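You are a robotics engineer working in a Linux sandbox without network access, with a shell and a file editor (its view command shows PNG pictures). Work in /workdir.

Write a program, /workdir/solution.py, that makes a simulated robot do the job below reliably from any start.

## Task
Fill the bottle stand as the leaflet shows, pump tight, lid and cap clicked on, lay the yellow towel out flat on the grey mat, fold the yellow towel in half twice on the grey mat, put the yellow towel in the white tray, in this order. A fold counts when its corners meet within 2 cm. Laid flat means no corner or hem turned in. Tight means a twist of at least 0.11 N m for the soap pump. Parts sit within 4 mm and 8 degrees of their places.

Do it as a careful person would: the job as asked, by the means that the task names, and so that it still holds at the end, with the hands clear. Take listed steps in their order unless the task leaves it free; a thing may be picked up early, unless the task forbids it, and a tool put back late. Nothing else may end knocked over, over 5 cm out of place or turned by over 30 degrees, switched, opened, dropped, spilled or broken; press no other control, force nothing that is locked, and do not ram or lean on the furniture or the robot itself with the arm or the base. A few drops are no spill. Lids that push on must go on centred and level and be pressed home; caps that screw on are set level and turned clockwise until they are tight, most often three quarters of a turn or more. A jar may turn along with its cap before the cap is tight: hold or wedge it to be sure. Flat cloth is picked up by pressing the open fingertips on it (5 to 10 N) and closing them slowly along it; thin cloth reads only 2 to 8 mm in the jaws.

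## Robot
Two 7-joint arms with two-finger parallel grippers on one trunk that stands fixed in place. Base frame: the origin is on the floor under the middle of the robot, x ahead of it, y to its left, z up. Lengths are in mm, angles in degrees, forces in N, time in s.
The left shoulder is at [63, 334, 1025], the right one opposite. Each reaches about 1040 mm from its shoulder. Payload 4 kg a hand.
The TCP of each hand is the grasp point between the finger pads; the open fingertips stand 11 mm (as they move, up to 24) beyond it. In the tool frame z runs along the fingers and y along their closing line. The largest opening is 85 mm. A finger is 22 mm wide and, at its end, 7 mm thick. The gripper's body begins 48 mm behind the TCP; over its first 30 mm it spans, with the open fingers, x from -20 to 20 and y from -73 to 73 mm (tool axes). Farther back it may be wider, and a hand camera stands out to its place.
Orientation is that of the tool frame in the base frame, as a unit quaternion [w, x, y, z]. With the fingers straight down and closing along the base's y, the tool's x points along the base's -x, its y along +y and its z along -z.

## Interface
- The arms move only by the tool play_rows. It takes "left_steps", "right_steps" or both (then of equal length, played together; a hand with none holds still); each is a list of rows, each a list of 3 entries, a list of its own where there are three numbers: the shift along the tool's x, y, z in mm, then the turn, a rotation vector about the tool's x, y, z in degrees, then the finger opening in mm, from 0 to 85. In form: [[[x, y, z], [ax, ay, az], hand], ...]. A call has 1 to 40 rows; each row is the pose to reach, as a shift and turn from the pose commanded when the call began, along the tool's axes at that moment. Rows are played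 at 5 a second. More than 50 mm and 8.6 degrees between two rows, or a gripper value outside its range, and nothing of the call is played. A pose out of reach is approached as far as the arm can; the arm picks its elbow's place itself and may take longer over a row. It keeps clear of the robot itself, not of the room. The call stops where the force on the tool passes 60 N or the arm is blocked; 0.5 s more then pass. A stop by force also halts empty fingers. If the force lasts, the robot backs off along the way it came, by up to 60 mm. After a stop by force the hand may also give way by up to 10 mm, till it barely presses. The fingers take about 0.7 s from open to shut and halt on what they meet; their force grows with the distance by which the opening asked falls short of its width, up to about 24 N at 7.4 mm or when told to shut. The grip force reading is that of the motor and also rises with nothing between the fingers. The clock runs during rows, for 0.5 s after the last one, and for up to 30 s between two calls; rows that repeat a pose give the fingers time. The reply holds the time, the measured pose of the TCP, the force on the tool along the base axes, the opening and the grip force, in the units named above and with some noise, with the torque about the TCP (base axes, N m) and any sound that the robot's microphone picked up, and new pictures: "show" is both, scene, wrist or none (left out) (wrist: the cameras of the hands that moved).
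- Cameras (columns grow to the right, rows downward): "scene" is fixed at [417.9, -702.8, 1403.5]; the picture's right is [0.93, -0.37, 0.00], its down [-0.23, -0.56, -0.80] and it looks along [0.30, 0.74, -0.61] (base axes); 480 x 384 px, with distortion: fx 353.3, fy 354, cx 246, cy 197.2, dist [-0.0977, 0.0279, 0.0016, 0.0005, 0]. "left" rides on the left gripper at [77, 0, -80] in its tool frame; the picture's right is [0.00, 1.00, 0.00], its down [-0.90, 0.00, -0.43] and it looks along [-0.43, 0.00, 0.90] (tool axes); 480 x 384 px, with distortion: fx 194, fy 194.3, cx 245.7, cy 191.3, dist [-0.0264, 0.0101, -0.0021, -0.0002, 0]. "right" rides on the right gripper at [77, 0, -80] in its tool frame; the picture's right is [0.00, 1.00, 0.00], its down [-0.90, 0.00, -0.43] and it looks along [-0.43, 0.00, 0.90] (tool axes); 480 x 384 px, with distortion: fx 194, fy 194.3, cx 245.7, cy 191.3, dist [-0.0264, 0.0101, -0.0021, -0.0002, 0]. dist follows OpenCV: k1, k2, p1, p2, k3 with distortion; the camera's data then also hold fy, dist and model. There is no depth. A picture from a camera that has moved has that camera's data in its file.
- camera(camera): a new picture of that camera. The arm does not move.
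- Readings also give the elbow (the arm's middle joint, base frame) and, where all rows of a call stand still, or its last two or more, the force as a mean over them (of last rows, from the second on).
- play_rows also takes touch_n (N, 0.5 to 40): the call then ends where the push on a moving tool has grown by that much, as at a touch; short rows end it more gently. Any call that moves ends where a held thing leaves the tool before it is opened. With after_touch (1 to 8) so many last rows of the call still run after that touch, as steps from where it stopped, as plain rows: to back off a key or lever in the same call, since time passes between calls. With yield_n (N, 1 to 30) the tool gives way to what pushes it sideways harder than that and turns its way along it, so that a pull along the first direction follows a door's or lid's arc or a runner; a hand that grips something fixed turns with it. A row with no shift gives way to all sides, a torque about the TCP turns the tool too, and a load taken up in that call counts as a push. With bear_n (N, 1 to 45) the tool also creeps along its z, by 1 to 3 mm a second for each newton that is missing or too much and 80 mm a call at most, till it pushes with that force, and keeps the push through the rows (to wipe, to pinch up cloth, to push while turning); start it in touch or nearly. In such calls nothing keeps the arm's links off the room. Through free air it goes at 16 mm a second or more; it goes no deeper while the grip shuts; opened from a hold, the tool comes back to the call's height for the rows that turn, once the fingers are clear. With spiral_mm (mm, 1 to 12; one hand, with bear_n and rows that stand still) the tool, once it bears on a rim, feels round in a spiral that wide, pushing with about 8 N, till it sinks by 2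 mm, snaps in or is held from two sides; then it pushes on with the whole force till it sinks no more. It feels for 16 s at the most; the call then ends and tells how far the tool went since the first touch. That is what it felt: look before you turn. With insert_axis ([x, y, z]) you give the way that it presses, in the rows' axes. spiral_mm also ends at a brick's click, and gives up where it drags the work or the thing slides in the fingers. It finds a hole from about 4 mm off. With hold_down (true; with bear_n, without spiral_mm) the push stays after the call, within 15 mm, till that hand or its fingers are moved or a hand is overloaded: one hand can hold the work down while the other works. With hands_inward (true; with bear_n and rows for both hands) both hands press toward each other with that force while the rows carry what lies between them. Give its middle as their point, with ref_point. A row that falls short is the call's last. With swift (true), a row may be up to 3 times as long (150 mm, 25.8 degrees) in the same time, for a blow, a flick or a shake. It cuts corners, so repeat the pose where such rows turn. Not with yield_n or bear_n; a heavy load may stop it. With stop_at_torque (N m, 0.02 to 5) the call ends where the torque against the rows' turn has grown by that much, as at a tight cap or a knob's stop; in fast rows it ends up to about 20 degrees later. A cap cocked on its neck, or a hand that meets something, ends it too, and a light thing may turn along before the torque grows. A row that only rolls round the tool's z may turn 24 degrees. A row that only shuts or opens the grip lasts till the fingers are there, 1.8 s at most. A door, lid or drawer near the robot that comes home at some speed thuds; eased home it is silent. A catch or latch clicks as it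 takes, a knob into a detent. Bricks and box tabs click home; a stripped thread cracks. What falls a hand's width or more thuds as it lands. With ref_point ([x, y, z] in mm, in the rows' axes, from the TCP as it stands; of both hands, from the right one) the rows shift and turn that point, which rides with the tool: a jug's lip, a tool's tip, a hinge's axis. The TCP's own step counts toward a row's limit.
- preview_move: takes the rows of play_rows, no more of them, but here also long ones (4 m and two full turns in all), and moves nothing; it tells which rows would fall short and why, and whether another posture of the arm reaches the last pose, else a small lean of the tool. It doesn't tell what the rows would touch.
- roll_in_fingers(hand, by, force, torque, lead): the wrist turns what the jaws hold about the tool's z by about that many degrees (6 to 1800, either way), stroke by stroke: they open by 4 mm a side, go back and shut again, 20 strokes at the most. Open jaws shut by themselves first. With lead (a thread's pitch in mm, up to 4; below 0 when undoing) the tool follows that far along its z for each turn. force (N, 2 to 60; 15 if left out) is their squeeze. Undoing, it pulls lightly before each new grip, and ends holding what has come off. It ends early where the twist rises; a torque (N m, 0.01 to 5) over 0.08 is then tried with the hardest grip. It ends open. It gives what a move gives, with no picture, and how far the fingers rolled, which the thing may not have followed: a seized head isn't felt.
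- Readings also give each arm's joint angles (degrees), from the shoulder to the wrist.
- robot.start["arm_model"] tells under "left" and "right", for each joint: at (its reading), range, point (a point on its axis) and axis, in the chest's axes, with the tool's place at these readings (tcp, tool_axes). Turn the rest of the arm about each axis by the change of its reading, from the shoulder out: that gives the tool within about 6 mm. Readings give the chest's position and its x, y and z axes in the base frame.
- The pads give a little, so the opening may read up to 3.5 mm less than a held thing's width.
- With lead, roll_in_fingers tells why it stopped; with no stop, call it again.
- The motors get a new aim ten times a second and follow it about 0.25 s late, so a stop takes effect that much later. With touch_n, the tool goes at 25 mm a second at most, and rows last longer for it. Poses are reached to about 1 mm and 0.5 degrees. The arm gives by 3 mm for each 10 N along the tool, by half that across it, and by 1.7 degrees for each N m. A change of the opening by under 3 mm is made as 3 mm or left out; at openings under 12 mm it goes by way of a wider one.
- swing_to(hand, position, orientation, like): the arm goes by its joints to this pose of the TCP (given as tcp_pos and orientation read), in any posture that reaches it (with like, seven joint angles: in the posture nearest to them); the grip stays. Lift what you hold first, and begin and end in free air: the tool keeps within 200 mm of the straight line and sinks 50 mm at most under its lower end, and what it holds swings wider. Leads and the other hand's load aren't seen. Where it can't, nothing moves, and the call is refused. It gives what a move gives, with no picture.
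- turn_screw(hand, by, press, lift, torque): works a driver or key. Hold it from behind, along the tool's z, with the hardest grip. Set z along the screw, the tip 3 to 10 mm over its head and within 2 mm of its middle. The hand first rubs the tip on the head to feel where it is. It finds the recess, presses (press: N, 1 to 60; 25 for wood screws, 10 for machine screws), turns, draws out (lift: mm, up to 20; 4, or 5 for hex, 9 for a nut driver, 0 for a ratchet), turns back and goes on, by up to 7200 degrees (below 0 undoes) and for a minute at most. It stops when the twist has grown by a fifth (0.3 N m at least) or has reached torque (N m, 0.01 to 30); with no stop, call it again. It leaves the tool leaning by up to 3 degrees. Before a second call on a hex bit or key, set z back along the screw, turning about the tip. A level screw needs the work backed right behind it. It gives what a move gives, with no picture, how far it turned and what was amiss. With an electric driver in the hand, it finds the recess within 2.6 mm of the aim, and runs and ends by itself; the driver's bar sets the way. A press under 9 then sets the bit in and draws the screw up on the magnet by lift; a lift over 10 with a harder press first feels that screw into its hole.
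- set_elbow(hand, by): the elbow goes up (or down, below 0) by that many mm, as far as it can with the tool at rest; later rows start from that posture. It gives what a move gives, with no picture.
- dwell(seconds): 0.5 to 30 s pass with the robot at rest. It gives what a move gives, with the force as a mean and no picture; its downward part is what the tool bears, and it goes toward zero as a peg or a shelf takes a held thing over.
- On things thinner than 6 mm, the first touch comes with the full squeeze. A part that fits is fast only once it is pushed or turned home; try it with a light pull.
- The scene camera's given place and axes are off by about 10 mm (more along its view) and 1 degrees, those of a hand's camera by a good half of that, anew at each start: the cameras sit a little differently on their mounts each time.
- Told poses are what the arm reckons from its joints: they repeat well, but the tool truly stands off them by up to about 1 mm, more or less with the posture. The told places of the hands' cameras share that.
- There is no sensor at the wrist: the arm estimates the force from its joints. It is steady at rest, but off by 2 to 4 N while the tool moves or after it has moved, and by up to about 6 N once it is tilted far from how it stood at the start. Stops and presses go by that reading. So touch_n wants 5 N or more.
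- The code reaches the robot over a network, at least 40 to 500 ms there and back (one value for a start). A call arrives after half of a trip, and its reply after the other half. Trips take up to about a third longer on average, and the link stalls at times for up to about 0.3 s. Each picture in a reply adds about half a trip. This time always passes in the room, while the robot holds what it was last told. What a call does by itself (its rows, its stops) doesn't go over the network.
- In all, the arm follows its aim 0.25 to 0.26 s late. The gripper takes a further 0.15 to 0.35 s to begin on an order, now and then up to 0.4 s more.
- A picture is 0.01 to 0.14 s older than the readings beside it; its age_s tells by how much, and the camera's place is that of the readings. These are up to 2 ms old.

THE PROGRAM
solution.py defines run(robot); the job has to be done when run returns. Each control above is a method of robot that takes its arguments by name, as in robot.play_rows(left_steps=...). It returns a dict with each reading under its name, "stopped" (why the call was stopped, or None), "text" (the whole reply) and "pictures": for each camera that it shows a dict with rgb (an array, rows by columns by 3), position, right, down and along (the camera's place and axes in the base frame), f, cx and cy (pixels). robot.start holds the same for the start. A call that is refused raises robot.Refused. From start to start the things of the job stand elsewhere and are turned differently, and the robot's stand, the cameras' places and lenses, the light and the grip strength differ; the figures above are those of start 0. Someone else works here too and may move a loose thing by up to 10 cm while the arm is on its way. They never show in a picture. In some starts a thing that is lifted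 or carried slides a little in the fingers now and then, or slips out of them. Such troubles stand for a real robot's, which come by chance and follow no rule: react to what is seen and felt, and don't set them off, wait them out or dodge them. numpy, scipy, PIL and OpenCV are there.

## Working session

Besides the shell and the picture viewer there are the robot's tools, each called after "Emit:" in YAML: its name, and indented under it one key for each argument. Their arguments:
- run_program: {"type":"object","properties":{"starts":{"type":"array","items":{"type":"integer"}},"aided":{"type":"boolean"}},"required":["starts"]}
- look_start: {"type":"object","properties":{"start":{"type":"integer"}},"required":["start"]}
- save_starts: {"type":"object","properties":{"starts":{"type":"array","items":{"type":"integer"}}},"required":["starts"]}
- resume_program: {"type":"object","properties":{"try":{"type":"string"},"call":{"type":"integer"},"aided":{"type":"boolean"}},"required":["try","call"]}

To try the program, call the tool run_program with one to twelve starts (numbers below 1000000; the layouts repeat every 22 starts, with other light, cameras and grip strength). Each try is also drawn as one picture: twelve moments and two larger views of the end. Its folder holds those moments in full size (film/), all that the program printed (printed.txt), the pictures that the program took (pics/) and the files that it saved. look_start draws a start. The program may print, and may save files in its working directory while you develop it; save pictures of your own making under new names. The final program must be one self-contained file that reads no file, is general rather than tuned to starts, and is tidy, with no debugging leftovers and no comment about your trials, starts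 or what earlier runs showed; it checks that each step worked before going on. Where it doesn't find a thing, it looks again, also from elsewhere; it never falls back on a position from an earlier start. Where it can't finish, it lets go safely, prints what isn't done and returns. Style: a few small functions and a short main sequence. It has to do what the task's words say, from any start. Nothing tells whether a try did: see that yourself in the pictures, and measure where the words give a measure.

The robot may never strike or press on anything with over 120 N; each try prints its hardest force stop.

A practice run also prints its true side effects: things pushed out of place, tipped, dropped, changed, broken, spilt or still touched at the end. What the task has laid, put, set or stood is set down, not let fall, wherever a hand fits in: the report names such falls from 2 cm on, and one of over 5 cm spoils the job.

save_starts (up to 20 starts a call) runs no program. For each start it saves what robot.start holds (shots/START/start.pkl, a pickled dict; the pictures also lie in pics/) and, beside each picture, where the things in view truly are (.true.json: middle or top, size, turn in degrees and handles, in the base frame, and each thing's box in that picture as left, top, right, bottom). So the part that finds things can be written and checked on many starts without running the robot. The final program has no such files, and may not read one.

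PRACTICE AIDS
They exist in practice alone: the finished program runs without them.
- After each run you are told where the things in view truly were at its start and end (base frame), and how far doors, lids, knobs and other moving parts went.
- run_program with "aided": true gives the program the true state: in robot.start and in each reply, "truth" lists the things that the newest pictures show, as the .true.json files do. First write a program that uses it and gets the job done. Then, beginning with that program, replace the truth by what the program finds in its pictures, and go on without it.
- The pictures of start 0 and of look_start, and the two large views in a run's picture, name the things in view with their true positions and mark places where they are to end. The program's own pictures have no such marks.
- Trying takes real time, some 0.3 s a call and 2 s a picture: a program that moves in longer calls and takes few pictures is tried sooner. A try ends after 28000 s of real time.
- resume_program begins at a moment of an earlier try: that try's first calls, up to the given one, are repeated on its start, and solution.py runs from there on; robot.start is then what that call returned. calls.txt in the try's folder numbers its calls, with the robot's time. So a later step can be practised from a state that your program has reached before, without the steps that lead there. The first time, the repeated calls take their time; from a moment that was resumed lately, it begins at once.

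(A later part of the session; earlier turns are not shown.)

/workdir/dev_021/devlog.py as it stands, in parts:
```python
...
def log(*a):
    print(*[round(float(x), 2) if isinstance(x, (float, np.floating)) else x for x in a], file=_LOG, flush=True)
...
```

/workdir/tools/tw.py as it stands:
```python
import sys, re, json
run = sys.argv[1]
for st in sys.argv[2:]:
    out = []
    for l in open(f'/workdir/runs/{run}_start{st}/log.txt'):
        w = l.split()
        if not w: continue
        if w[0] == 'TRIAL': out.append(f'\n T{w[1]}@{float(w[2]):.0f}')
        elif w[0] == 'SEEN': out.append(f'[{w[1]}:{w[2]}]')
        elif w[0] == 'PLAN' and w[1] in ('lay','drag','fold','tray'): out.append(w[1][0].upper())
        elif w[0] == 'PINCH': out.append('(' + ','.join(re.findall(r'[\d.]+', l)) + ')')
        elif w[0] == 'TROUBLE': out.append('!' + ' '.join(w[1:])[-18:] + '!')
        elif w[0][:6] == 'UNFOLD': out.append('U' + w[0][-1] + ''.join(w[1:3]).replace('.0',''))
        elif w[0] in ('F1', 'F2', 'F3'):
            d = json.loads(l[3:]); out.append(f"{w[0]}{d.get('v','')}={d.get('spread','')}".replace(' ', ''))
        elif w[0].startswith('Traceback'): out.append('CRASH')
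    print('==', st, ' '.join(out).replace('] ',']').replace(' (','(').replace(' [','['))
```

Emit:
run_program:
  starts: [0,8,3,14,16,5,21,2,7,13,34,1]
  aided: true

```text
start 0: the program ran to its end; ended at 420 s after 201 calls; force stops 0; side effects: none; picture: runs/022_start0/film.png
truly, at the start (base frame, mm): soap bottle middle [667.0, 529.0, 791.0], turned -99.0 degrees; freshener jar middle [548.0, 472.0, 767.0], turned 105.0 degrees; gargle bottle middle [617.0, 323.0, 784.0], turned 79.0 degrees; soap pump middle [675.0, 447.0, 763.0], turned -154.0 degrees; vented lid middle [633.0, 634.0, 749.0], turned 169.0 degrees; dosing cap middle [539.0, 321.0, 752.0], turned -68.0 degrees; yellow towel middle [925.0, -164.0, 758.0], its own corners [[898.0, -189.0, 743.0], [948.0, -261.0, 743.0], [961.0, -50.0, 743.0], [773.0, -96.0, 748.0]], 39% lying open; grey mat top [715.0, 90.0, 744.0], turned -90.0 degrees; white tray top [632.0, -280.0, 744.0], turned -87.0 degrees; pump holder middle [655.0, 410.0, 791.0], turned -90.0 degrees; white tray middle [632.0, -280.0, 752.0], turned -87.0 degrees; bottle stand middle [760.0, 413.0, 753.0], turned -90.0 degrees
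truly, at the end (base frame, mm): soap bottle middle [667.0, 529.0, 791.0], turned -99.0 degrees; freshener jar middle [548.0, 472.0, 767.0], turned 105.0 degrees; gargle bottle middle [617.0, 323.0, 784.0], turned 79.0 degrees; soap pump middle [675.0, 447.0, 763.0], turned -154.0 degrees; vented lid middle [633.0, 634.0, 749.0], turned 169.0 degrees; dosing cap middle [539.0, 321.0, 752.0], turned -68.0 degrees; yellow towel middle [635.0, 104.0, 757.0], its own corners [[718.0, 84.0, 768.0], [572.0, 211.0, 754.0], [710.0, 94.0, 752.0], [769.0, -1.0, 748.0]], 42% lying open; grey mat top [715.0, 90.0, 744.0], turned -90.0 degrees; white tray top [632.0, -280.0, 744.0], turned -87.0 degrees; white tray middle [632.0, -280.0, 752.0], turned -87.0 degrees; pump holder middle [655.0, 410.0, 791.0], turned -90.0 degrees; bottle stand middle [760.0, 413.0, 753.0], turned -90.0 degrees

start 8: the program ran to its end; ended at 426 s after 187 calls; force stops 0; side effects: none; picture: runs/022_start8/film.png
truly, at the start (base frame, mm): soap bottle middle [655.0, 498.0, 791.0], turned -90.0 degrees; freshener jar middle [569.0, 585.0, 767.0], turned -96.0 degrees; gargle bottle middle [630.0, 341.0, 784.0], turned -102.0 degrees; soap pump middle [487.0, 556.0, 752.0], turned 155.0 degrees; vented lid middle [567.0, 498.0, 749.0], turned -141.0 degrees; dosing cap middle [536.0, 361.0, 752.0], turned -123.0 degrees; yellow towel middle [943.0, -196.0, 760.0], its own corners [[909.0, -218.0, 743.0], [985.0, -288.0, 743.0], [978.0, -51.0, 744.0], [808.0, -168.0, 743.0]], 35% lying open; grey mat top [715.0, 90.0, 744.0], turned -90.0 degrees; white tray top [637.0, -283.0, 744.0], turned -88.0 degrees; white tray middle [637.0, -283.0, 752.0], turned -88.0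 degrees
truly, at the end (base frame, mm): soap bottle middle [655.0, 498.0, 791.0], turned -90.0 degrees; freshener jar middle [569.0, 585.0, 767.0], turned -96.0 degrees; gargle bottle middle [630.0, 341.0, 784.0], turned -102.0 degrees; soap pump middle [487.0, 556.0, 752.0], turned 155.0 degrees; vented lid middle [567.0, 498.0, 749.0], turned -141.0 degrees; dosing cap middle [536.0, 361.0, 752.0], turned -123.0 degrees; yellow towel middle [597.0, 194.0, 766.0], its own corners [[645.0, 212.0, 783.0], [693.0, 136.0, 761.0], [714.0, 194.0, 764.0], [563.0, 113.0, 754.0]], 23% lying open; grey mat top [715.0, 90.0, 744.0], turned -90.0 degrees; white tray top [637.0, -283.0, 744.0], turned -88.0 degrees; white tray middle [637.0, -283.0, 752.0], turned -88.0 degrees; pump holder middle [655.0, 410.0, 791.0], turned -90.0 degrees; bottle stand middle [760.0, 413.0, 753.0], turned -90.0 degrees

start 3: the program ran to its end; ended at 413 s after 204 calls; force stops 0; side effects: none; picture: runs/022_start3/film.png
truly, at the start (base frame, mm): soap bottle middle [681.0, 643.0, 791.0], turned 97.0 degrees; freshener jar middle [547.0, 464.0, 767.0], turned 97.0 degrees; gargle bottle middle [639.0, 309.0, 784.0], turned -121.0 degrees; soap pump middle [632.0, 415.0, 752.0], turned -64.0 degrees; vented lid middle [557.0, 321.0, 749.0], turned -113.0 degrees; dosing cap middle [671.0, 530.0, 752.0], turned 136.0 degrees; yellow towel middle [937.0, -196.0, 757.0], its own corners [[906.0, -217.0, 743.0], [943.0, -298.0, 744.0], [1008.0, -88.0, 743.0], [791.0, -118.0, 744.0]], 40% lying open; grey mat top [715.0, 90.0, 744.0], turned -90.0 degrees; white tray top [637.0, -268.0, 744.0], turned -94.0 degrees; pump holder middle [658.0, 411.0, 791.0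], turned -93.0 degrees; white tray middle [637.0, -268.0, 752.0], turned -94.0 degrees; bottle stand middle [760.0, 413.0, 753.0], turned -90.0 degrees
truly, at the end (base frame, mm): soap bottle middle [681.0, 643.0, 791.0], turned 97.0 degrees; freshener jar middle [547.0, 464.0, 767.0], turned 97.0 degrees; gargle bottle middle [639.0, 309.0, 784.0], turned -121.0 degrees; soap pump middle [632.0, 415.0, 752.0], turned -64.0 degrees; vented lid middle [557.0, 321.0, 749.0], turned -113.0 degrees; dosing cap middle [671.0, 530.0, 752.0], turned 136.0 degrees; yellow towel middle [725.0, 69.0, 747.0], its own corners [[581.0, 224.0, 750.0], [870.0, 226.0, 747.0], [872.0, -76.0, 748.0], [577.0, -90.0, 751.0]], 98% lying open; grey mat top [715.0, 90.0, 744.0], turned -90.0 degrees; white tray top [637.0, -268.0, 744.0], turned -94.0 degrees; white tray middle [637.0, -268.0, 752.0], turned -94.0 degrees; pump holder middle [658.0, 411.0, 791.0], turned -93.0 degrees; bottle stand middle [760.0, 413.0, 753.0], turned -90.0 degrees

start 14: the program ran to its end; ended at 404 s after 232 calls; force stops 0; side effects: none; picture: runs/022_start14/film.png
truly, at the start (base frame, mm): soap bottle middle [716.0, 581.0, 791.0], turned -30.0 degrees; freshener jar middle [602.0, 572.0, 767.0], turned -112.0 degrees; gargle bottle middle [674.0, 338.0, 784.0], turned -87.0 degrees; soap pump middle [641.0, 454.0, 752.0], turned -179.0 degrees; vented lid middle [544.0, 434.0, 749.0], turned -53.0 degrees; dosing cap middle [580.0, 341.0, 752.0], turned 131.0 degrees; yellow towel middle [934.0, -191.0, 760.0], its own corners [[894.0, -226.0, 743.0], [979.0, -285.0, 743.0], [978.0, -50.0, 745.0], [804.0, -179.0, 743.0]], 34% lying open; grey mat top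 [715.0, 90.0, 744.0], turned -90.0 degrees; white tray top [636.0, -261.0, 744.0], turned -89.0 degrees; pump holder middle [633.0, 431.0, 791.0], turned -95.0 degrees; bottle stand middle [760.0, 413.0, 753.0], turned -90.0 degrees; white tray middle [636.0, -261.0, 752.0], turned -89.0 degrees
truly, at the end (base frame, mm): soap bottle middle [716.0, 581.0, 791.0], turned -30.0 degrees; freshener jar middle [602.0, 572.0, 767.0], turned -112.0 degrees; gargle bottle middle [674.0, 338.0, 784.0], turned -87.0 degrees; soap pump middle [641.0, 454.0, 752.0], turned -179.0 degrees; vented lid middle [544.0, 434.0, 749.0], turned -53.0 degrees; dosing cap middle [580.0, 341.0, 752.0], turned 131.0 degrees; yellow towel middle [702.0, 108.0, 763.0], its own corners [[766.0, 184.0, 759.0], [759.0, 192.0, 763.0], [775.0, 174.0, 774.0], [762.0, 176.0, 747.0]], 23% lying open; grey mat top [715.0, 90.0, 744.0], turned -90.0 degrees; white tray top [636.0, -261.0, 744.0], turned -89.0 degrees; pump holder middle [633.0, 431.0, 791.0], turned -95.0 degrees; white tray middle [636.0, -261.0, 752.0], turned -89.0 degrees; bottle stand middle [760.0, 413.0, 753.0], turned -90.0 degrees

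start 16: the program ran to its end; ended at 406 s after 196 calls; force stops 0; side effects: none; picture: runs/022_start16/film.png
truly, at the start (base frame, mm): soap bottle middle [646.0, 610.0, 791.0], turned -53.0 degrees; freshener jar middle [560.0, 464.0, 767.0], turned -85.0 degrees; gargle bottle middle [682.0, 491.0, 784.0], turned -82.0 degrees; soap pump middle [649.0, 333.0, 759.0], turned 47.0 degrees; vented lid middle [544.0, 585.0, 749.0], turned -47.0 degrees; dosing cap middle [534.0, 382.0, 752.0], turned -116.0 degrees; yellow towel middle [901.0, -219.0, 758.0], its own corners [[878.0, -246.0, 743.0], [927.0, -320.0, 744.0], [959.0, -92.0, 745.0], [749.0, -146.0, 744.0]], 36% lying open; grey mat top [715.0, 90.0, 744.0], turned -90.0 degrees; white tray top [625.0, -278.0, 744.0], turned -89.0 degrees; pump holder middle [655.0, 410.0, 791.0], turned -90.0 degrees; bottle stand middle [760.0, 413.0, 753.0], turned -90.0 degrees; white tray middle [625.0, -278.0, 752.0], turned -89.0 degrees
truly, at the end (base frame, mm): soap bottle middle [646.0, 610.0, 791.0], turned -53.0 degrees; freshener jar middle [560.0, 464.0, 767.0], turned -85.0 degrees; gargle bottle middle [682.0, 491.0, 784.0], turned -82.0 degrees; soap pump middle [649.0, 333.0, 759.0], turned 47.0 degrees; vented lid middle [544.0, 585.0, 749.0], turned -47.0 degrees; dosing cap middle [534.0, 382.0, 752.0], turned -116.0 degrees; yellow towel middle [702.0, 123.0, 762.0], its own corners [[773.0, 201.0, 767.0], [772.0, 184.0, 780.0], [747.0, 141.0, 747.0], [777.0, 188.0, 752.0]], 24% lying open; grey mat top [715.0, 90.0, 744.0], turned -90.0 degrees; white tray top [625.0, -278.0, 744.0], turned -89.0 degrees; pump holder middle [655.0, 410.0, 791.0], turned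 -90.0 degrees; white tray middle [625.0, -278.0, 752.0], turned -89.0 degrees; bottle stand middle [760.0, 413.0, 753.0], turned -90.0 degrees

start 5: the program ran to its end; ended at 402 s after 192 calls; force stops 0; side effects: none; picture: runs/022_start5/film.png
truly, at the start (base frame, mm): soap bottle middle [637.0, 380.0, 791.0], turned 61.0 degrees; freshener jar middle [591.0, 291.0, 767.0], turned -81.0 degrees; gargle bottle middle [621.0, 130.0, 784.0], turned -76.0 degrees; soap pump middle [508.0, 372.0, 752.0], turned 103.0 degrees; vented lid middle [541.0, 189.0, 749.0], turned -83.0 degrees; dosing cap middle [539.0, 113.0, 752.0], turned -142.0 degrees; yellow towel middle [944.0, -442.0, 759.0], its own corners [[912.0, -443.0, 743.0], [939.0, -536.0, 743.0], [1068.0, -354.0, 744.0], [847.0, -320.0, 744.0]], 39% lying open; grey mat top [715.0, -110.0, 744.0], turned -90.0 degrees; white tray top [626.0, -435.0, 744.0], turned -91.0 degrees; pump holder middle [655.0, 210.0, 791.0], turned -90.0 degrees; white tray middle [626.0, -435.0, 752.0], turned -91.0 degrees; bottle stand middle [760.0, 213.0, 753.0], turned -90.0 degrees
truly, at the end (base frame, mm): soap bottle middle [637.0, 380.0, 791.0], turned 61.0 degrees; freshener jar middle [591.0, 291.0, 767.0], turned -81.0 degrees; gargle bottle middle [621.0, 130.0, 784.0], turned -76.0 degrees; soap pump middle [508.0, 372.0, 752.0], turned 103.0 degrees; vented lid middle [541.0, 189.0, 749.0], turned -83.0 degrees; dosing cap middle [539.0, 113.0, 752.0], turned -142.0 degrees; yellow towel middle [688.0, -97.0, 759.0], its own corners [[753.0, -29.0, 757.0], [775.0, -62.0, 748.0], [742.0, -28.0, 747.0], [749.0, -28.0, 752.0]], 26% lying open; grey mat top [715.0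, -110.0, 744.0], turned -90.0 degrees; white tray top [626.0, -435.0, 744.0], turned -91.0 degrees; white tray middle [626.0, -435.0, 752.0], turned -91.0 degrees; pump holder middle [655.0, 210.0, 791.0], turned -90.0 degrees

start 21: the program ran to its end; ended at 423 s after 176 calls; force stops 0; side effects: none; picture: runs/022_start21/film.png
truly, at the start (base frame, mm): soap bottle middle [703.0, -115.0, 791.0], turned 159.0 degrees; freshener jar middle [627.0, -170.0, 767.0], turned -114.0 degrees; gargle bottle middle [905.0, -186.0, 784.0], turned -131.0 degrees; soap pump middle [739.0, -181.0, 752.0], turned 41.0 degrees; vented lid middle [635.0, -296.0, 749.0], turned -168.0 degrees; dosing cap middle [577.0, -244.0, 752.0], turned 150.0 degrees; yellow towel middle [436.0, -889.0, 759.0], its own corners [[386.0, -865.0, 743.0], [368.0, -952.0, 743.0], [582.0, -913.0, 745.0], [446.0, -743.0, 743.0]], 36% lying open; grey mat top [499.0, -513.0, 744.0], turned -135.0 degrees; white tray top [197.0, -708.0, 744.0], turned -137.0 degrees
truly, at the end (base frame, mm): soap bottle middle [703.0, -115.0, 791.0], turned 159.0 degrees; freshener jar middle [627.0, -170.0, 767.0], turned -114.0 degrees; gargle bottle middle [905.0, -186.0, 784.0], turned -131.0 degrees; soap pump middle [739.0, -181.0, 752.0], turned 41.0 degrees; vented lid middle [635.0, -296.0, 749.0], turned -168.0 degrees; dosing cap middle [577.0, -244.0, 752.0], turned 150.0 degrees; yellow towel middle [391.0, -523.0, 754.0], its own corners [[267.0, -480.0, 749.0], [373.0, -538.0, 747.0], [478.0, -691.0, 747.0], [255.0, -514.0, 747.0]], 48% lying open; grey mat top [499.0, -513.0, 744.0], turned -135.0 degrees; white tray top [197.0, -708.0, 744.0], turned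 -137.0 degrees; white tray middle [197.0, -708.0, 752.0], turned -137.0 degrees

start 2: the program ran to its end; ended at 403 s after 190 calls; force stops 0; side effects: none; picture: runs/022_start2/film.png
truly, at the start (base frame, mm): soap bottle middle [693.0, 617.0, 791.0], turned 82.0 degrees; freshener jar middle [666.0, 503.0, 767.0], turned 101.0 degrees; gargle bottle middle [634.0, 327.0, 784.0], turned 13.0 degrees; soap pump middle [638.0, 427.0, 759.0], turned -29.0 degrees; vented lid middle [546.0, 441.0, 749.0], turned -177.0 degrees; dosing cap middle [566.0, 360.0, 752.0], turned 143.0 degrees; yellow towel middle [877.0, -195.0, 760.0], its own corners [[849.0, -217.0, 743.0], [896.0, -289.0, 743.0], [902.0, -82.0, 748.0], [740.0, -127.0, 774.0]], 35% lying open; grey mat top [715.0, 90.0, 744.0], turned -90.0 degrees; white tray top [645.0, -245.0, 744.0], turned -90.0 degrees; white tray middle [645.0, -245.0, 752.0], turned -90.0 degrees; pump holder middle [670.0, 428.0, 791.0], turned -78.0 degrees; bottle stand middle [760.0, 413.0, 753.0], turned -90.0 degrees
truly, at the end (base frame, mm): soap bottle middle [693.0, 617.0, 791.0], turned 82.0 degrees; freshener jar middle [666.0, 503.0, 767.0], turned 101.0 degrees; gargle bottle middle [634.0, 327.0, 784.0], turned 13.0 degrees; soap pump middle [638.0, 427.0, 759.0], turned -29.0 degrees; vented lid middle [546.0, 441.0, 749.0], turned -177.0 degrees; dosing cap middle [566.0, 360.0, 752.0], turned 143.0 degrees; yellow towel middle [594.0, 161.0, 759.0], its own corners [[674.0, 119.0, 752.0], [607.0, 195.0, 783.0], [686.0, 129.0, 755.0], [707.0, 64.0, 747.0]], 31% lying open; grey mat top [715.0, 90.0, 744.0], turned -90.0 degrees; white tray top [645.0, -245.0, 744.0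], turned -90.0 degrees; white tray middle [645.0, -245.0, 752.0], turned -90.0 degrees; pump holder middle [670.0, 428.0, 791.0], turned -78.0 degrees; bottle stand middle [760.0, 413.0, 753.0], turned -90.0 degrees

start 7: the program ran to its end; ended at 434 s after 183 calls; force stops 0; side effects: none; picture: runs/022_start7/film.png
truly, at the start (base frame, mm): soap bottle middle [535.0, 387.0, 791.0], turned -85.0 degrees; freshener jar middle [692.0, 607.0, 767.0], turned -52.0 degrees; gargle bottle middle [667.0, 321.0, 784.0], turned -94.0 degrees; soap pump middle [665.0, 468.0, 752.0], turned 41.0 degrees; vented lid middle [586.0, 583.0, 749.0], turned 122.0 degrees; dosing cap middle [549.0, 454.0, 752.0], turned 0.0 degrees; yellow towel middle [940.0, -180.0, 759.0], its own corners [[910.0, -195.0, 743.0], [945.0, -278.0, 743.0], [1005.0, -63.0, 744.0], [793.0, -103.0, 746.0]], 36% lying open; grey mat top [715.0, 90.0, 744.0], turned -90.0 degrees; white tray top [640.0, -284.0, 744.0], turned -88.0 degrees; white tray middle [640.0, -284.0, 752.0], turned -88.0 degrees
truly, at the end (base frame, mm): soap bottle middle [535.0, 387.0, 791.0], turned -85.0 degrees; freshener jar middle [692.0, 607.0, 767.0], turned -52.0 degrees; gargle bottle middle [667.0, 321.0, 784.0], turned -94.0 degrees; soap pump middle [665.0, 468.0, 752.0], turned 41.0 degrees; vented lid middle [586.0, 583.0, 749.0], turned 122.0 degrees; dosing cap middle [549.0, 454.0, 752.0], turned 0.0 degrees; yellow towel middle [665.0, 108.0, 761.0], its own corners [[730.0, 13.0, 748.0], [709.0, 139.0, 747.0], [755.0, 29.0, 753.0], [741.0, 16.0, 755.0]], 27% lying open; grey mat top [715.0, 90.0, 744.0], turned -90.0 degrees; white tray top [640.0, -284.0,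 744.0], turned -88.0 degrees; pump holder middle [649.0, 399.0, 791.0], turned -100.0 degrees; white tray middle [640.0, -284.0, 752.0], turned -88.0 degrees; bottle stand middle [760.0, 413.0, 753.0], turned -90.0 degrees

start 13: the program ran to its end; ended at 417 s after 186 calls; force stops 0; side effects: none; picture: runs/022_start13/film.png
truly, at the start (base frame, mm): soap bottle middle [733.0, 566.0, 791.0], turned 163.0 degrees; freshener jar middle [637.0, 527.0, 767.0], turned -73.0 degrees; gargle bottle middle [529.0, 321.0, 784.0], turned -83.0 degrees; soap pump middle [633.0, 380.0, 752.0], turned 160.0 degrees; vented lid middle [535.0, 403.0, 749.0], turned -63.0 degrees; dosing cap middle [544.0, 491.0, 752.0], turned -68.0 degrees; yellow towel middle [917.0, -174.0, 758.0], its own corners [[895.0, -190.0, 743.0], [928.0, -275.0, 745.0], [980.0, -52.0, 745.0], [783.0, -84.0, 747.0]], 37% lying open; grey mat top [715.0, 90.0, 744.0], turned -90.0 degrees; white tray top [634.0, -249.0, 744.0], turned -87.0 degrees; white tray middle [634.0, -249.0, 752.0], turned -87.0 degrees; pump holder middle [672.0, 355.0, 791.0], turned -96.0 degrees
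truly, at the end (base frame, mm): soap bottle middle [733.0, 566.0, 791.0], turned 163.0 degrees; freshener jar middle [637.0, 527.0, 767.0], turned -73.0 degrees; gargle bottle middle [529.0, 321.0, 784.0], turned -83.0 degrees; soap pump middle [633.0, 380.0, 752.0], turned 160.0 degrees; vented lid middle [535.0, 403.0, 749.0], turned -63.0 degrees; dosing cap middle [544.0, 491.0, 752.0], turned -68.0 degrees; yellow towel middle [622.0, 133.0, 760.0], its own corners [[608.0, 236.0, 779.0], [695.0, 119.0, 755.0], [720.0, 38.0, 753.0], [702.0, 79.0, 779.0]], 30% lying open; grey mat top [715.0, 90.0, 744.0], turned -90.0 degrees; white tray top [634.0, -249.0, 744.0], turned -87.0 degrees; pump holder middle [672.0, 355.0, 791.0], turned -96.0 degrees; white tray middle [634.0, -249.0, 752.0], turned -87.0 degrees; bottle stand middle [760.0, 413.0, 753.0], turned -90.0 degrees

start 34: the program ran to its end; ended at 616 s after 283 calls; force stops 0; side effects: none; picture: runs/022_start34/film.png
truly, at the start (base frame, mm): soap bottle middle [557.0, 550.0, 791.0], turned 27.0 degrees; freshener jar middle [706.0, 628.0, 767.0], turned -136.0 degrees; gargle bottle middle [675.0, 358.0, 784.0], turned -102.0 degrees; soap pump middle [656.0, 474.0, 764.0], turned 114.0 degrees; vented lid middle [541.0, 412.0, 749.0], turned -80.0 degrees; dosing cap middle [500.0, 335.0, 752.0], turned 142.0 degrees; yellow towel middle [877.0, -194.0, 760.0], its own corners [[849.0, -217.0, 743.0], [897.0, -289.0, 743.0], [902.0, -82.0, 748.0], [737.0, -126.0, 773.0]], 35% lying open; grey mat top [715.0, 90.0, 744.0], turned -90.0 degrees; white tray top [637.0, -245.0, 744.0], turned -86.0 degrees; pump holder middle [656.0, 446.0, 791.0], turned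 -84.0 degrees; bottle stand middle [760.0, 413.0, 753.0], turned -90.0 degrees; white tray middle [637.0, -245.0, 752.0], turned -86.0 degrees
truly, at the end (base frame, mm): soap bottle middle [761.0, 478.0, 797.0], turned -92.0 degrees; freshener jar middle [706.0, 628.0, 767.0], turned -136.0 degrees; gargle bottle middle [675.0, 358.0, 784.0], turned -102.0 degrees; soap pump middle [751.0, 478.0, 818.0], turned -90.0 degrees; vented lid middle [541.0, 412.0, 749.0], turned -80.0 degrees; dosing cap middle [500.0, 335.0, 752.0], turned 142.0 degrees; yellow towel middle [877.0, -194.0, 760.0], its own corners [[849.0, -217.0, 743.0], [897.0, -289.0, 743.0], [902.0, -82.0, 748.0], [737.0, -126.0, 773.0]], 35% lying open; grey mat top [715.0, 90.0, 744.0], turned -90.0 degrees; white tray top [637.0, -245.0, 744.0], turned -86.0 degrees; bottle stand middle [760.0, 413.0, 753.0], turned -90.0 degrees; pump holder middle [659.0, 437.0, 791.0], turned -91.0 degrees; leaflet middle [1022.0, 276.0, 873.0], turned -89.0 degrees; white tray middle [637.0, -245.0, 752.0], turned -86.0 degrees
Trying again: the soap pump does not go home.
Trying again: a move stopped: stopped in row 14 (left hand): the held thing left the tool; the commanded pose is now the measured one.

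start 1: the program ran to its end; ended at 491 s after 219 calls; force stops 0; side effects: none; picture: runs/022_start1/film.png
truly, at the start (base frame, mm): soap bottle middle [636.0, 553.0, 791.0], turned 134.0 degrees; freshener jar middle [530.0, 497.0, 767.0], turned -52.0 degrees; gargle bottle middle [659.0, 327.0, 784.0], turned 175.0 degrees; soap pump middle [553.0, 405.0, 752.0], turned -159.0 degrees; vented lid middle [537.0, 605.0, 749.0], turned 24.0 degrees; dosing cap middle [596.0, 326.0, 752.0], turned 9.0 degrees; yellow towel middle [925.0, -183.0, 759.0], its own corners [[901.0, -207.0, 743.0], [941.0, -290.0, 744.0], [1000.0, -63.0, 743.0], [777.0, -116.0, 744.0]], 36% lying open; grey mat top [715.0, 90.0, 744.0], turned -90.0 degrees; white tray top [626.0, -247.0, 744.0], turned -90.0 degrees; pump holder middle [655.0, 410.0, 791.0], turned -90.0 degrees; white tray middle [626.0, -247.0, 752.0], turned -90.0 degrees; bottle stand middle [760.0, 413.0, 753.0], turned -90.0 degrees
truly, at the end (base frame, mm): soap bottle middle [761.0, 478.0, 797.0], turned -92.0 degrees; freshener jar middle [530.0, 497.0, 767.0], turned -52.0 degrees; gargle bottle middle [659.0, 327.0, 784.0], turned 175.0 degrees; soap pump middle [751.0, 478.0, 818.0], turned -91.0 degrees; vented lid middle [537.0, 605.0, 749.0], turned 24.0 degrees; dosing cap middle [596.0, 326.0, 752.0], turned 9.0 degrees; yellow towel middle [925.0, -183.0, 759.0], its own corners [[901.0, -207.0, 743.0], [941.0, -290.0, 744.0], [1000.0, -63.0, 743.0], [777.0, -116.0, 744.0]], 36% lying open; grey mat top [715.0, 90.0, 744.0], turned -90.0 degrees; white tray top [626.0, -247.0, 744.0], turned -90.0 degrees; bottle stand middle [761.0, 413.0, 753.0], turned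 -90.0 degrees; pump holder middle [655.0, 410.0, 791.0], turned -90.0 degrees; leaflet middle [1040.0, 326.0, 873.0], turned -92.0 degrees; white tray middle [626.0, -247.0, 752.0], turned -90.0 degrees
Trying again: a move stopped: stopped in row 6 (left hand): the held thing left the tool; the commanded pose is now the measured one.
```

```bash
cd /workdir; cat > tools/fa.py <<'E'
import sys,json,glob,numpy as np
run=sys.argv[1]; tags=sys.argv[2].split(',')
f=lambda c:str(np.asarray(c).round().astype(int).tolist()).replace(' ','')
R={}
for p in glob.glob(f'/workdir/runs/{run}_start*/log.txt'):
    st=p.split('start')[1].split('/')[0]; w=held=''
    for l in open(p):
        if l.startswith('PINCH'): w='/'.join(x.split(': ')[1] for x in l.strip()[7:-1].split(', '))
        if l[:3] in ('F1 ','F2 ','F3 '): R.setdefault(l[:2],[]).append((json.loads(l[3:]),st,w))
for tag in tags:
    for d,st,w in sorted(R.get(tag,[]),key=lambda r:(r[0]['v'],r[1],r[0]['n'])):
        b,a=np.array(d['before']),np.array(d['after']); h=f"{d['v']} {st}:{d['n']} w{w}"
        if tag=='F1': print(h,'len',f([b[1,1]-b[0,1],b[3,1]-b[2,1],b[0,0]-b[2,0],b[1,0]-b[3,0]]),'res',f(a[2:]-a[:2]),'fix',f((a-b)[:2,:2]))
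        if tag=='F2': print(h,'S',d['spread'],'pre',f([b[1]-b[0],b[2]-b[3]])[:],'res',f(a[1:]-a[0]),'base',f((a-b)[0,:2]),'seen',f(d['seen']))
        if tag=='F3': print(h,'' if d['ok'] else 'MISS',d['spread'],f((b[1:]-b[0])[:,:2]),'d',f(((a[1:]-a[0])-(b[1:]-b[0]))[:,:2]),'z',f(a[:,2]),'off',f(d['off']),'top',int(d['top']-744),f(d['size']))
E
python3 tools/tw.py 022 0 8 3 14 16 5 21 2 7 13; python3 tools/fa.py 022 F1,F2,F3
```

```text
== 0 
 T1@73[38:0.39]D(4.3)[50:0.95]F(4.3,4.7)[75:0.51]F1B= F(4.7) !layer of the towel![91:0.51]F(5.8) !layer of the towel![107:0.5]F(8.6)[126:0.27]F2A=21 T(10.8)[141:0.29]F3as=[21,55]
 T2@275[145:0.29]D(14.0)[155:0.3]D(9.4)[165:0.3]D(8.6) !w the measured one! 
 T3@352[177:0.34]D(4.3)[189:0.51]D(4.0)[201:0.42]
== 8 
 T1@76[38:0.35]D(2.8)[50:0.78]L(4.3,4.3)[67:0.99]F(4.8,5.2)[92:0.52]F1A= F(6.0)[109:0.27]F2B=13 T(7.1)[124:0.23]F3ds=[13,11]T(18.1)[139:0.22]F3eu=[11,21]T(20.0)[154:0.23]F3fs=[21,25]T(9.2)[169:0.25]F3au=[25,113]
 T2@373[173:0.25]D(7.1)[187:0.23]
== 3 
 T1@71[38:0.4]D(3.8)[50:0.96]F(3.8,3.8)[75:0.51]F1B= F(3.5) !layer of the towel![91:0.5]F(6.6)[108:0.26]F2B=18 T(11.5)[123:0.32]F3bs=[18,209]
 T2@224[127:0.32]D(7.7)[139:0.32]L(5.2,0.0)[153:0.33]L(6.3,4.5)[170:0.4]L(4.9,3.5)[187:0.42]L(3.8,4.5)[204:0.98]
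== 14 
 T1@75[38:0.34]D(4.4)[50:0.77]L(4.1,6.1)[67:0.99]F(5.4,4.4)[92:0.52]F1A= F(6.1)[109:0.26]F2A=15 T(15.6)[124:0.23]F3es=[15,24]!he towel has moved![130:0.23]F3cu=[24,24]!he towel has moved![136:0.23]F3fs=[24,24]!he towel has moved![142:0.23]F3gu=[24,24]!he towel has moved![148:0.23]F3as=[24,24]!he towel has moved![154:0.23]F3du=[24,24]!he towel has moved![160:0.23]F3bs=[24,24]!he towel has moved![166:0.23]F3eu=[24,24]!he towel has moved![172:0.23]F3cs=[24,24]!he towel has moved![178:0.23]F3fu=[24,24]!he towel has moved![184:0.23]F3gs=[24,24]!he towel has moved![190:0.23]F3au=[24,24]!he towel has moved![196:0.23]F3ds=[24,24]!he towel has moved![202:0.23]F3bu=[24,24]!he towel has moved![208:0.23]F3es=[24,24]!he towel has moved![214:0.23]F3cu=[24,24]!he towel has moved![220:0.23]F3fs=[24,24]!he towel has moved![226:0.23]F3gu=[24,24]!he towel has moved![232:0.23]F3as=[24,24]
== 16 
 T1@73[38:0.36]D(3.8)[50:0.84]L(3.8,3.8)[67:0.99]F(4.5,5.9)[92:0.52]F1B= F(2.4) !layer of the towel![110:0.51]F(6.3)[127:0.28]F2A=18 T(13.3)[142:0.27]F3cs=[18,14]T(17.8)[157:0.24]F3gu=[14,45]T(12.9)[172:0.23]F3ds=[45,67]
 T2@354[176:0.23]D(8.4)[186:0.25]D(8.4)[196:0.24]
== 5 
 T1@78[38:0.39]D(4.3)[49:0.79]L(4.3,4.3)[66:1.0]F(4.3,4.3)[91:0.51]F1A= F(4.9) !layer of the towel![107:0.5]F(6.8)[124:0.28]F2B=27 T(16.4)[141:0.25]F3fs=[27,33]!he towel has moved![147:0.25]F3du=[33,33]T(16.0)[164:0.26]F3cs=[33,47]!he towel has moved![172:0.26]F3au=[47,47]!he towel has moved![178:0.26]F3es=[47,47]!he towel has moved![184:0.26]F3gu=[47,47]!he towel has moved![192:0.26]F3bs=[47,47]
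== 21 
 T1@59[28:0.36]D(3.9)[39:0.97]F(2.3,5.1) !pped: out of reach! 
 T2@126[67:0.52]L(5.5,4.3) !pped: out of reach![83:0.5]L(5.1,0.0)[97:0.51]L(4.7,3.1)[114:0.48]L(8.2,3.1)[128:0.48]L(7.0,4.7)[145:0.48]L(7.0,3.1)[162:0.48]L(8.2,4.3)[176:0.48]
== 2 
 T1@70[38:0.35]D(6.8)[50:0.6]L(5.9,4.4)[67:0.91]L(4.4,5.9)[84:0.99]F(5.9,4.4)[108:0.5]F1A= F(10.8)[127:0.26]F2A=21 T(8.4)[142:0.3]F3au=[21,63]
 T2@301[146:0.3]D(7.7)[156:0.29]D(8.4)[166:0.3]D(8.8)[178:0.25]D(4.4)[190:0.31]
== 7 
 T1@82[38:0.36]D(0.0)[48:0.35]D(4.3)[60:0.77]L(4.3,3.5)[77:0.98]L(4.9,4.3)[94:0.99]F(6.4,4.3)[119:0.51]F1B= F(8.1)[136:0.27]F2A=15 T(7.5)[151:0.27]F3du=[15,116]
 T2@354[155:0.27]L(10.7,3.2)[169:0.27]L(9.3,4.9)[183:0.27]
== 13 
 T1@76[38:0.37]D(7.3)[50:0.97]F(4.3,5.9)[74:0.51]F1A= F(6.5)[91:0.27]F2B=10 T(13.5)[106:0.24]F3bu=[10,31]T(25.7)[121:0.21]F3es=[31,58]
 T2@247[125:0.21]D(6.5)[137:0.32]D(2.4)[149:0.58]D(5.7)[161:0.44]D(5.1)[172:0.3]L(5.9,8.4)[186:0.3]
A 13:74 w4.3/5.9 len [310,310,285,292] res [[11,16,10],[-2,8,14]] fix [[2,0],[2,-1]]
A 14:92 w5.4/4.4 len [295,289,309,306] res [[1,8,9],[1,1,12]] fix [[0,-1],[5,-1]]
A 2:108 w5.9/4.4 len [305,315,291,292] res [[13,12,12],[-2,-1,16]] fix [[-3,-4],[4,0]]
A 5:91 w4.3/4.3 len [317,311,291,286] res [[3,6,14],[0,0,13]] fix [[0,1],[4,-1]]
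A 8:92 w4.8/5.2 len [294,289,307,310] res [[4,9,10],[2,2,13]] fix [[0,-1],[8,0]]
B 0:75 w4.3/4.7 len [309,300,290,290] res [[-7,11,18],[-5,10,14]] fix [[0,0],[1,0]]
B 16:92 w4.5/5.9 len [313,308,292,293] res [[5,10,14],[-4,5,14]] fix [[-6,-1],[3,1]]
B 3:75 w3.8/3.8 len [313,303,290,290] res [[-8,10,19],[-5,5,14]] fix [[2,3],[0,1]]
B 7:119 w6.4/4.3 len [317,305,292,284] res [[1,9,13],[7,1,12]] fix [[-4,-2],[4,-3]]
A 0:126 w8.6 S 21 pre [[10,-4,14],[0,-7,9]] res [[11,-1,9],[14,-8,21],[-4,4,27]] base [3,0] seen [[9,10],[1,-145],[-152,-146],[-160,5]]
A 14:109 w6.1 S 15 pre [[1,0,12],[8,1,9]] res [[2,1,6],[12,-10,13],[0,-9,18]] base [-6,2] seen [[7,-5],[-18,-152],[-153,-150],[-151,7]]
A 16:127 w6.3 S 18 pre [[5,-4,14],[10,9,7]] res [[5,-3,11],[14,-13,11],[-3,-12,23]] base [-5,3] seen [[8,-1],[-3,-151],[-159,-142],[-161,1]]
A 2:127 w10.8 S 21 pre [[-1,-2,16],[13,14,12]] res [[0,2,7],[4,5,18],[-12,-9,21]] base [4,-1] seen [[5,2],[0,-149],[-152,-154],[-154,-6]]
A 7:136 w8.1 S 15 pre [[1,7,12],[9,1,13]] res [[2,9,6],[8,6,13],[-7,8,18]] base [4,-2] seen [[1,1],[-4,-146],[-158,-143],[-152,11]]
B 13:91 w6.5 S 10 pre [[8,-1,14],[15,12,10]] res [[9,1,7],[3,9,15],[-1,0,25]] base [0,-1] seen [[-2,8],[-2,-146],[-155,-146],[-161,6]]
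B 3:108 w6.6 S 18 pre [[5,-4,14],[7,-2,13]] res [[6,-2,10],[7,-9,22],[-9,0,28]] base [1,-1] seen [[-11,12],[5,-143],[-155,-143],[-160,8]]
B 5:124 w6.8 S 27 pre [[0,0,13],[0,1,7]] res [[1,4,6],[0,4,19],[-25,11,20]] base [2,-1] seen [[-1,15],[-1,-146],[-155,-146],[-165,9]]
B 8:109 w6.0 S 13 pre [[2,2,13],[8,4,10]] res [[3,2,7],[5,-4,14],[-8,-6,20]] base [-2,2] seen [[-2,0],[-10,-155],[-157,-150],[-149,12]]
as 0:141 w10.8  [21, 55] [[10,-2],[13,-9],[-4,3]] d [[16,-38],[27,-30],[32,-28]] z [3,9,13,23] off [-5,1] top 38 [177,155,161,150]
as 14:148 w15.6 MISS [24, 24] [[8,3],[16,-4],[-1,13]] d [[0,0],[0,0],[0,0]] z [3,15,19,30] off [8,-2] top 51 [155,150,123,161]
as 14:232 w15.6 MISS [24, 24] [[8,3],[16,-4],[-1,13]] d [[0,0],[0,0],[0,0]] z [3,15,19,30] off [8,-2] top 51 [155,150,125,162]
au 14:190 w15.6 MISS [24, 24] [[8,3],[16,-4],[-1,13]] d [[0,0],[0,0],[0,0]] z [3,15,19,30] off [8,-2] top 51 [155,150,125,162]
au 2:142 w8.4  [21, 63] [[0,2],[4,5],[-12,-9]] d [[54,-23],[58,-20],[62,-10]] z [4,4,13,16] off [-11,22] top 40 [171,146,175,163]
au 5:172 w16.0 MISS [47, 47] [[1,7],[1,11],[-28,38]] d [[0,0],[0,0],[-1,0]] z [3,8,13,4] off [-8,-6] top 46 [147,140,171,169]
au 8:169 w9.2  [25, 113] [[-12,16],[-7,17],[-19,17]] d [[9,0],[117,-5],[121,3]] z [2,4,10,7] off [-22,-36] top 52 [206,223,164,196]
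bs 14:160 w15.6 MISS [24, 24] [[8,3],[16,-4],[-1,13]] d [[0,0],[0,0],[0,0]] z [3,15,19,30] off [8,-2] top 51 [154,150,125,162]
bs 3:123 w11.5  [18, 209] [[6,-3],[7,-10],[-9,0]] d [[4,-1],[196,-44],[195,-35]] z [3,13,9,15] off [-15,-43] top 34 [259,209,187,188]
bs 5:192 w16.0 MISS [47, 47] [[1,7],[1,11],[-28,38]] d [[0,0],[0,0],[0,0]] z [3,8,13,4] off [-8,-6] top 46 [149,143,169,167]
bu 13:106 w13.5  [10, 31] [[9,1],[3,8],[-1,0]] d [[-2,11],[16,15],[22,23]] z [3,15,14,24] off [-2,25] top 51 [135,143,159,164]
bu 14:202 w15.6 MISS [24, 24] [[8,3],[16,-4],[-1,13]] d [[0,0],[0,0],[0,0]] z [3,15,19,30] off [8,-2] top 51 [154,149,124,162]
cs 14:172 w15.6 MISS [24, 24] [[8,3],[16,-4],[-1,13]] d [[0,0],[0,0],[0,0]] z [3,15,19,30] off [8,-2] top 51 [155,150,123,161]
cs 16:142 w13.3  [18, 14] [[5,-2],[14,-12],[-3,-12]] d [[-3,3],[-4,1],[4,8]] z [5,16,16,22] off [-11,8] top 30 [162,151,152,145]
cs 5:164 w16.0  [33, 47] [[1,6],[3,10],[-24,24]] d [[0,1],[-2,1],[-4,14]] z [3,8,13,4] off [-8,-6] top 46 [155,143,164,166]
cu 14:130 w15.6 MISS [24, 24] [[8,3],[16,-4],[-1,13]] d [[0,0],[0,0],[0,0]] z [3,15,19,30] off [8,-2] top 51 [154,149,124,161]
cu 14:214 w15.6 MISS [24, 24] [[8,3],[16,-4],[-1,13]] d [[0,0],[0,0],[0,0]] z [3,15,19,30] off [8,-2] top 51 [155,149,124,161]
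ds 14:196 w15.6 MISS [24, 24] [[8,3],[16,-4],[-1,13]] d [[0,0],[0,0],[0,0]] z [3,15,19,30] off [8,-2] top 51 [155,150,124,161]
ds 16:172 w12.9  [45, 67] [[11,44],[24,32],[13,37]] d [[34,-15],[39,-8],[38,-12]] z [3,6,24,35] off [4,11] top 50 [140,138,138,160]
ds 8:124 w7.1  [13, 11] [[3,3],[6,-3],[-7,-6]] d [[-2,3],[0,12],[4,16]] z [3,8,23,30] off [2,11] top 55 [146,130,142,164]
du 14:154 w15.6 MISS [24, 24] [[8,3],[16,-4],[-1,13]] d [[0,0],[0,0],[0,0]] z [3,15,19,30] off [8,-2] top 51 [154,150,123,160]
du 5:147 w16.4 MISS [33, 33] [[2,6],[5,9],[-18,28]] d [[-1,0],[-2,1],[-6,-4]] z [3,9,14,13] off [-3,13] top 47 [145,142,158,154]
du 7:151 w7.5  [15, 116] [[2,9],[8,6],[-7,8]] d [[113,-29],[106,-13],[117,-6]] z [3,6,11,14] off [-16,5] top 43 [229,159,197,169]
es 13:121 w25.7  [31, 58] [[7,12],[19,23],[21,23]] d [[1,12],[28,11],[25,7]] z [17,26,36,45] off [2,4] top 58 [122,155,159,162]
es 14:124 w15.6  [15, 24] [[2,1],[13,-9],[1,-9]] d [[6,2],[3,5],[-2,22]] z [3,15,19,30] off [8,-2] top 51 [151,150,129,159]
es 14:208 w15.6 MISS [24, 24] [[8,3],[16,-4],[-1,13]] d [[0,0],[0,0],[0,0]] z [3,15,19,30] off [8,-2] top 51 [155,150,124,162]
es 5:178 w16.0 MISS [47, 47] [[1,7],[1,11],[-29,38]] d [[0,0],[0,0],[1,0]] z [3,8,13,4] off [-8,-6] top 46 [149,144,169,166]
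eu 14:166 w15.6 MISS [24, 24] [[8,3],[16,-4],[-1,13]] d [[0,0],[0,0],[0,0]] z [3,15,19,30] off [8,-2] top 51 [155,150,124,162]
eu 8:139 w18.1  [11, 21] [[1,6],[6,9],[-3,10]] d [[-3,13],[-5,10],[-4,10]] z [10,15,27,33] off [6,4] top 65 [137,118,152,160]
fs 14:136 w15.6 MISS [24, 24] [[8,3],[16,-4],[-1,13]] d [[0,0],[0,0],[0,0]] z [3,15,19,30] off [8,-2] top 51 [155,151,124,161]
fs 14:220 w15.6 MISS [24, 24] [[8,3],[16,-4],[-1,13]] d [[0,0],[0,0],[0,0]] z [3,15,19,30] off [8,-2] top 51 [155,150,125,161]
fs 5:141 w16.4  [27, 33] [[1,4],[0,4],[-25,12]] d [[1,2],[5,5],[7,16]] z [3,9,14,13] off [-3,13] top 47 [159,150,156,157]
fs 8:154 w20.0  [21, 25] [[-2,19],[1,19],[-7,20]] d [[-10,-3],[-8,-2],[-12,-3]] z [3,3,12,14] off [1,2] top 55 [138,145,161,152]
fu 14:178 w15.6 MISS [24, 24] [[8,3],[16,-4],[-1,13]] d [[0,0],[0,0],[0,0]] z [3,15,19,30] off [8,-2] top 51 [155,150,124,161]
gs 14:184 w15.6 MISS [24, 24] [[8,3],[16,-4],[-1,13]] d [[0,0],[0,0],[0,0]] z [3,15,19,30] off [8,-2] top 51 [156,150,123,161]
gu 14:142 w15.6 MISS [24, 24] [[8,3],[16,-4],[-1,13]] d [[0,0],[0,0],[0,0]] z [3,15,19,30] off [8,-2] top 51 [155,151,123,160]
gu 14:226 w15.6 MISS [24, 24] [[8,3],[16,-4],[-1,13]] d [[0,0],[0,0],[0,0]] z [3,15,19,30] off [8,-2] top 51 [155,150,125,162]
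gu 16:157 w17.8  [14, 45] [[2,1],[10,-11],[1,-4]] d [[9,43],[14,43],[12,41]] z [5,6,15,21] off [11,6] top 43 [158,135,147,156]
gu 5:184 w16.0 MISS [47, 47] [[1,7],[1,11],[-28,38]] d [[0,0],[0,0],[0,0]] z [3,8,13,4] off [-8,-6] top 46 [148,142,170,168]
```

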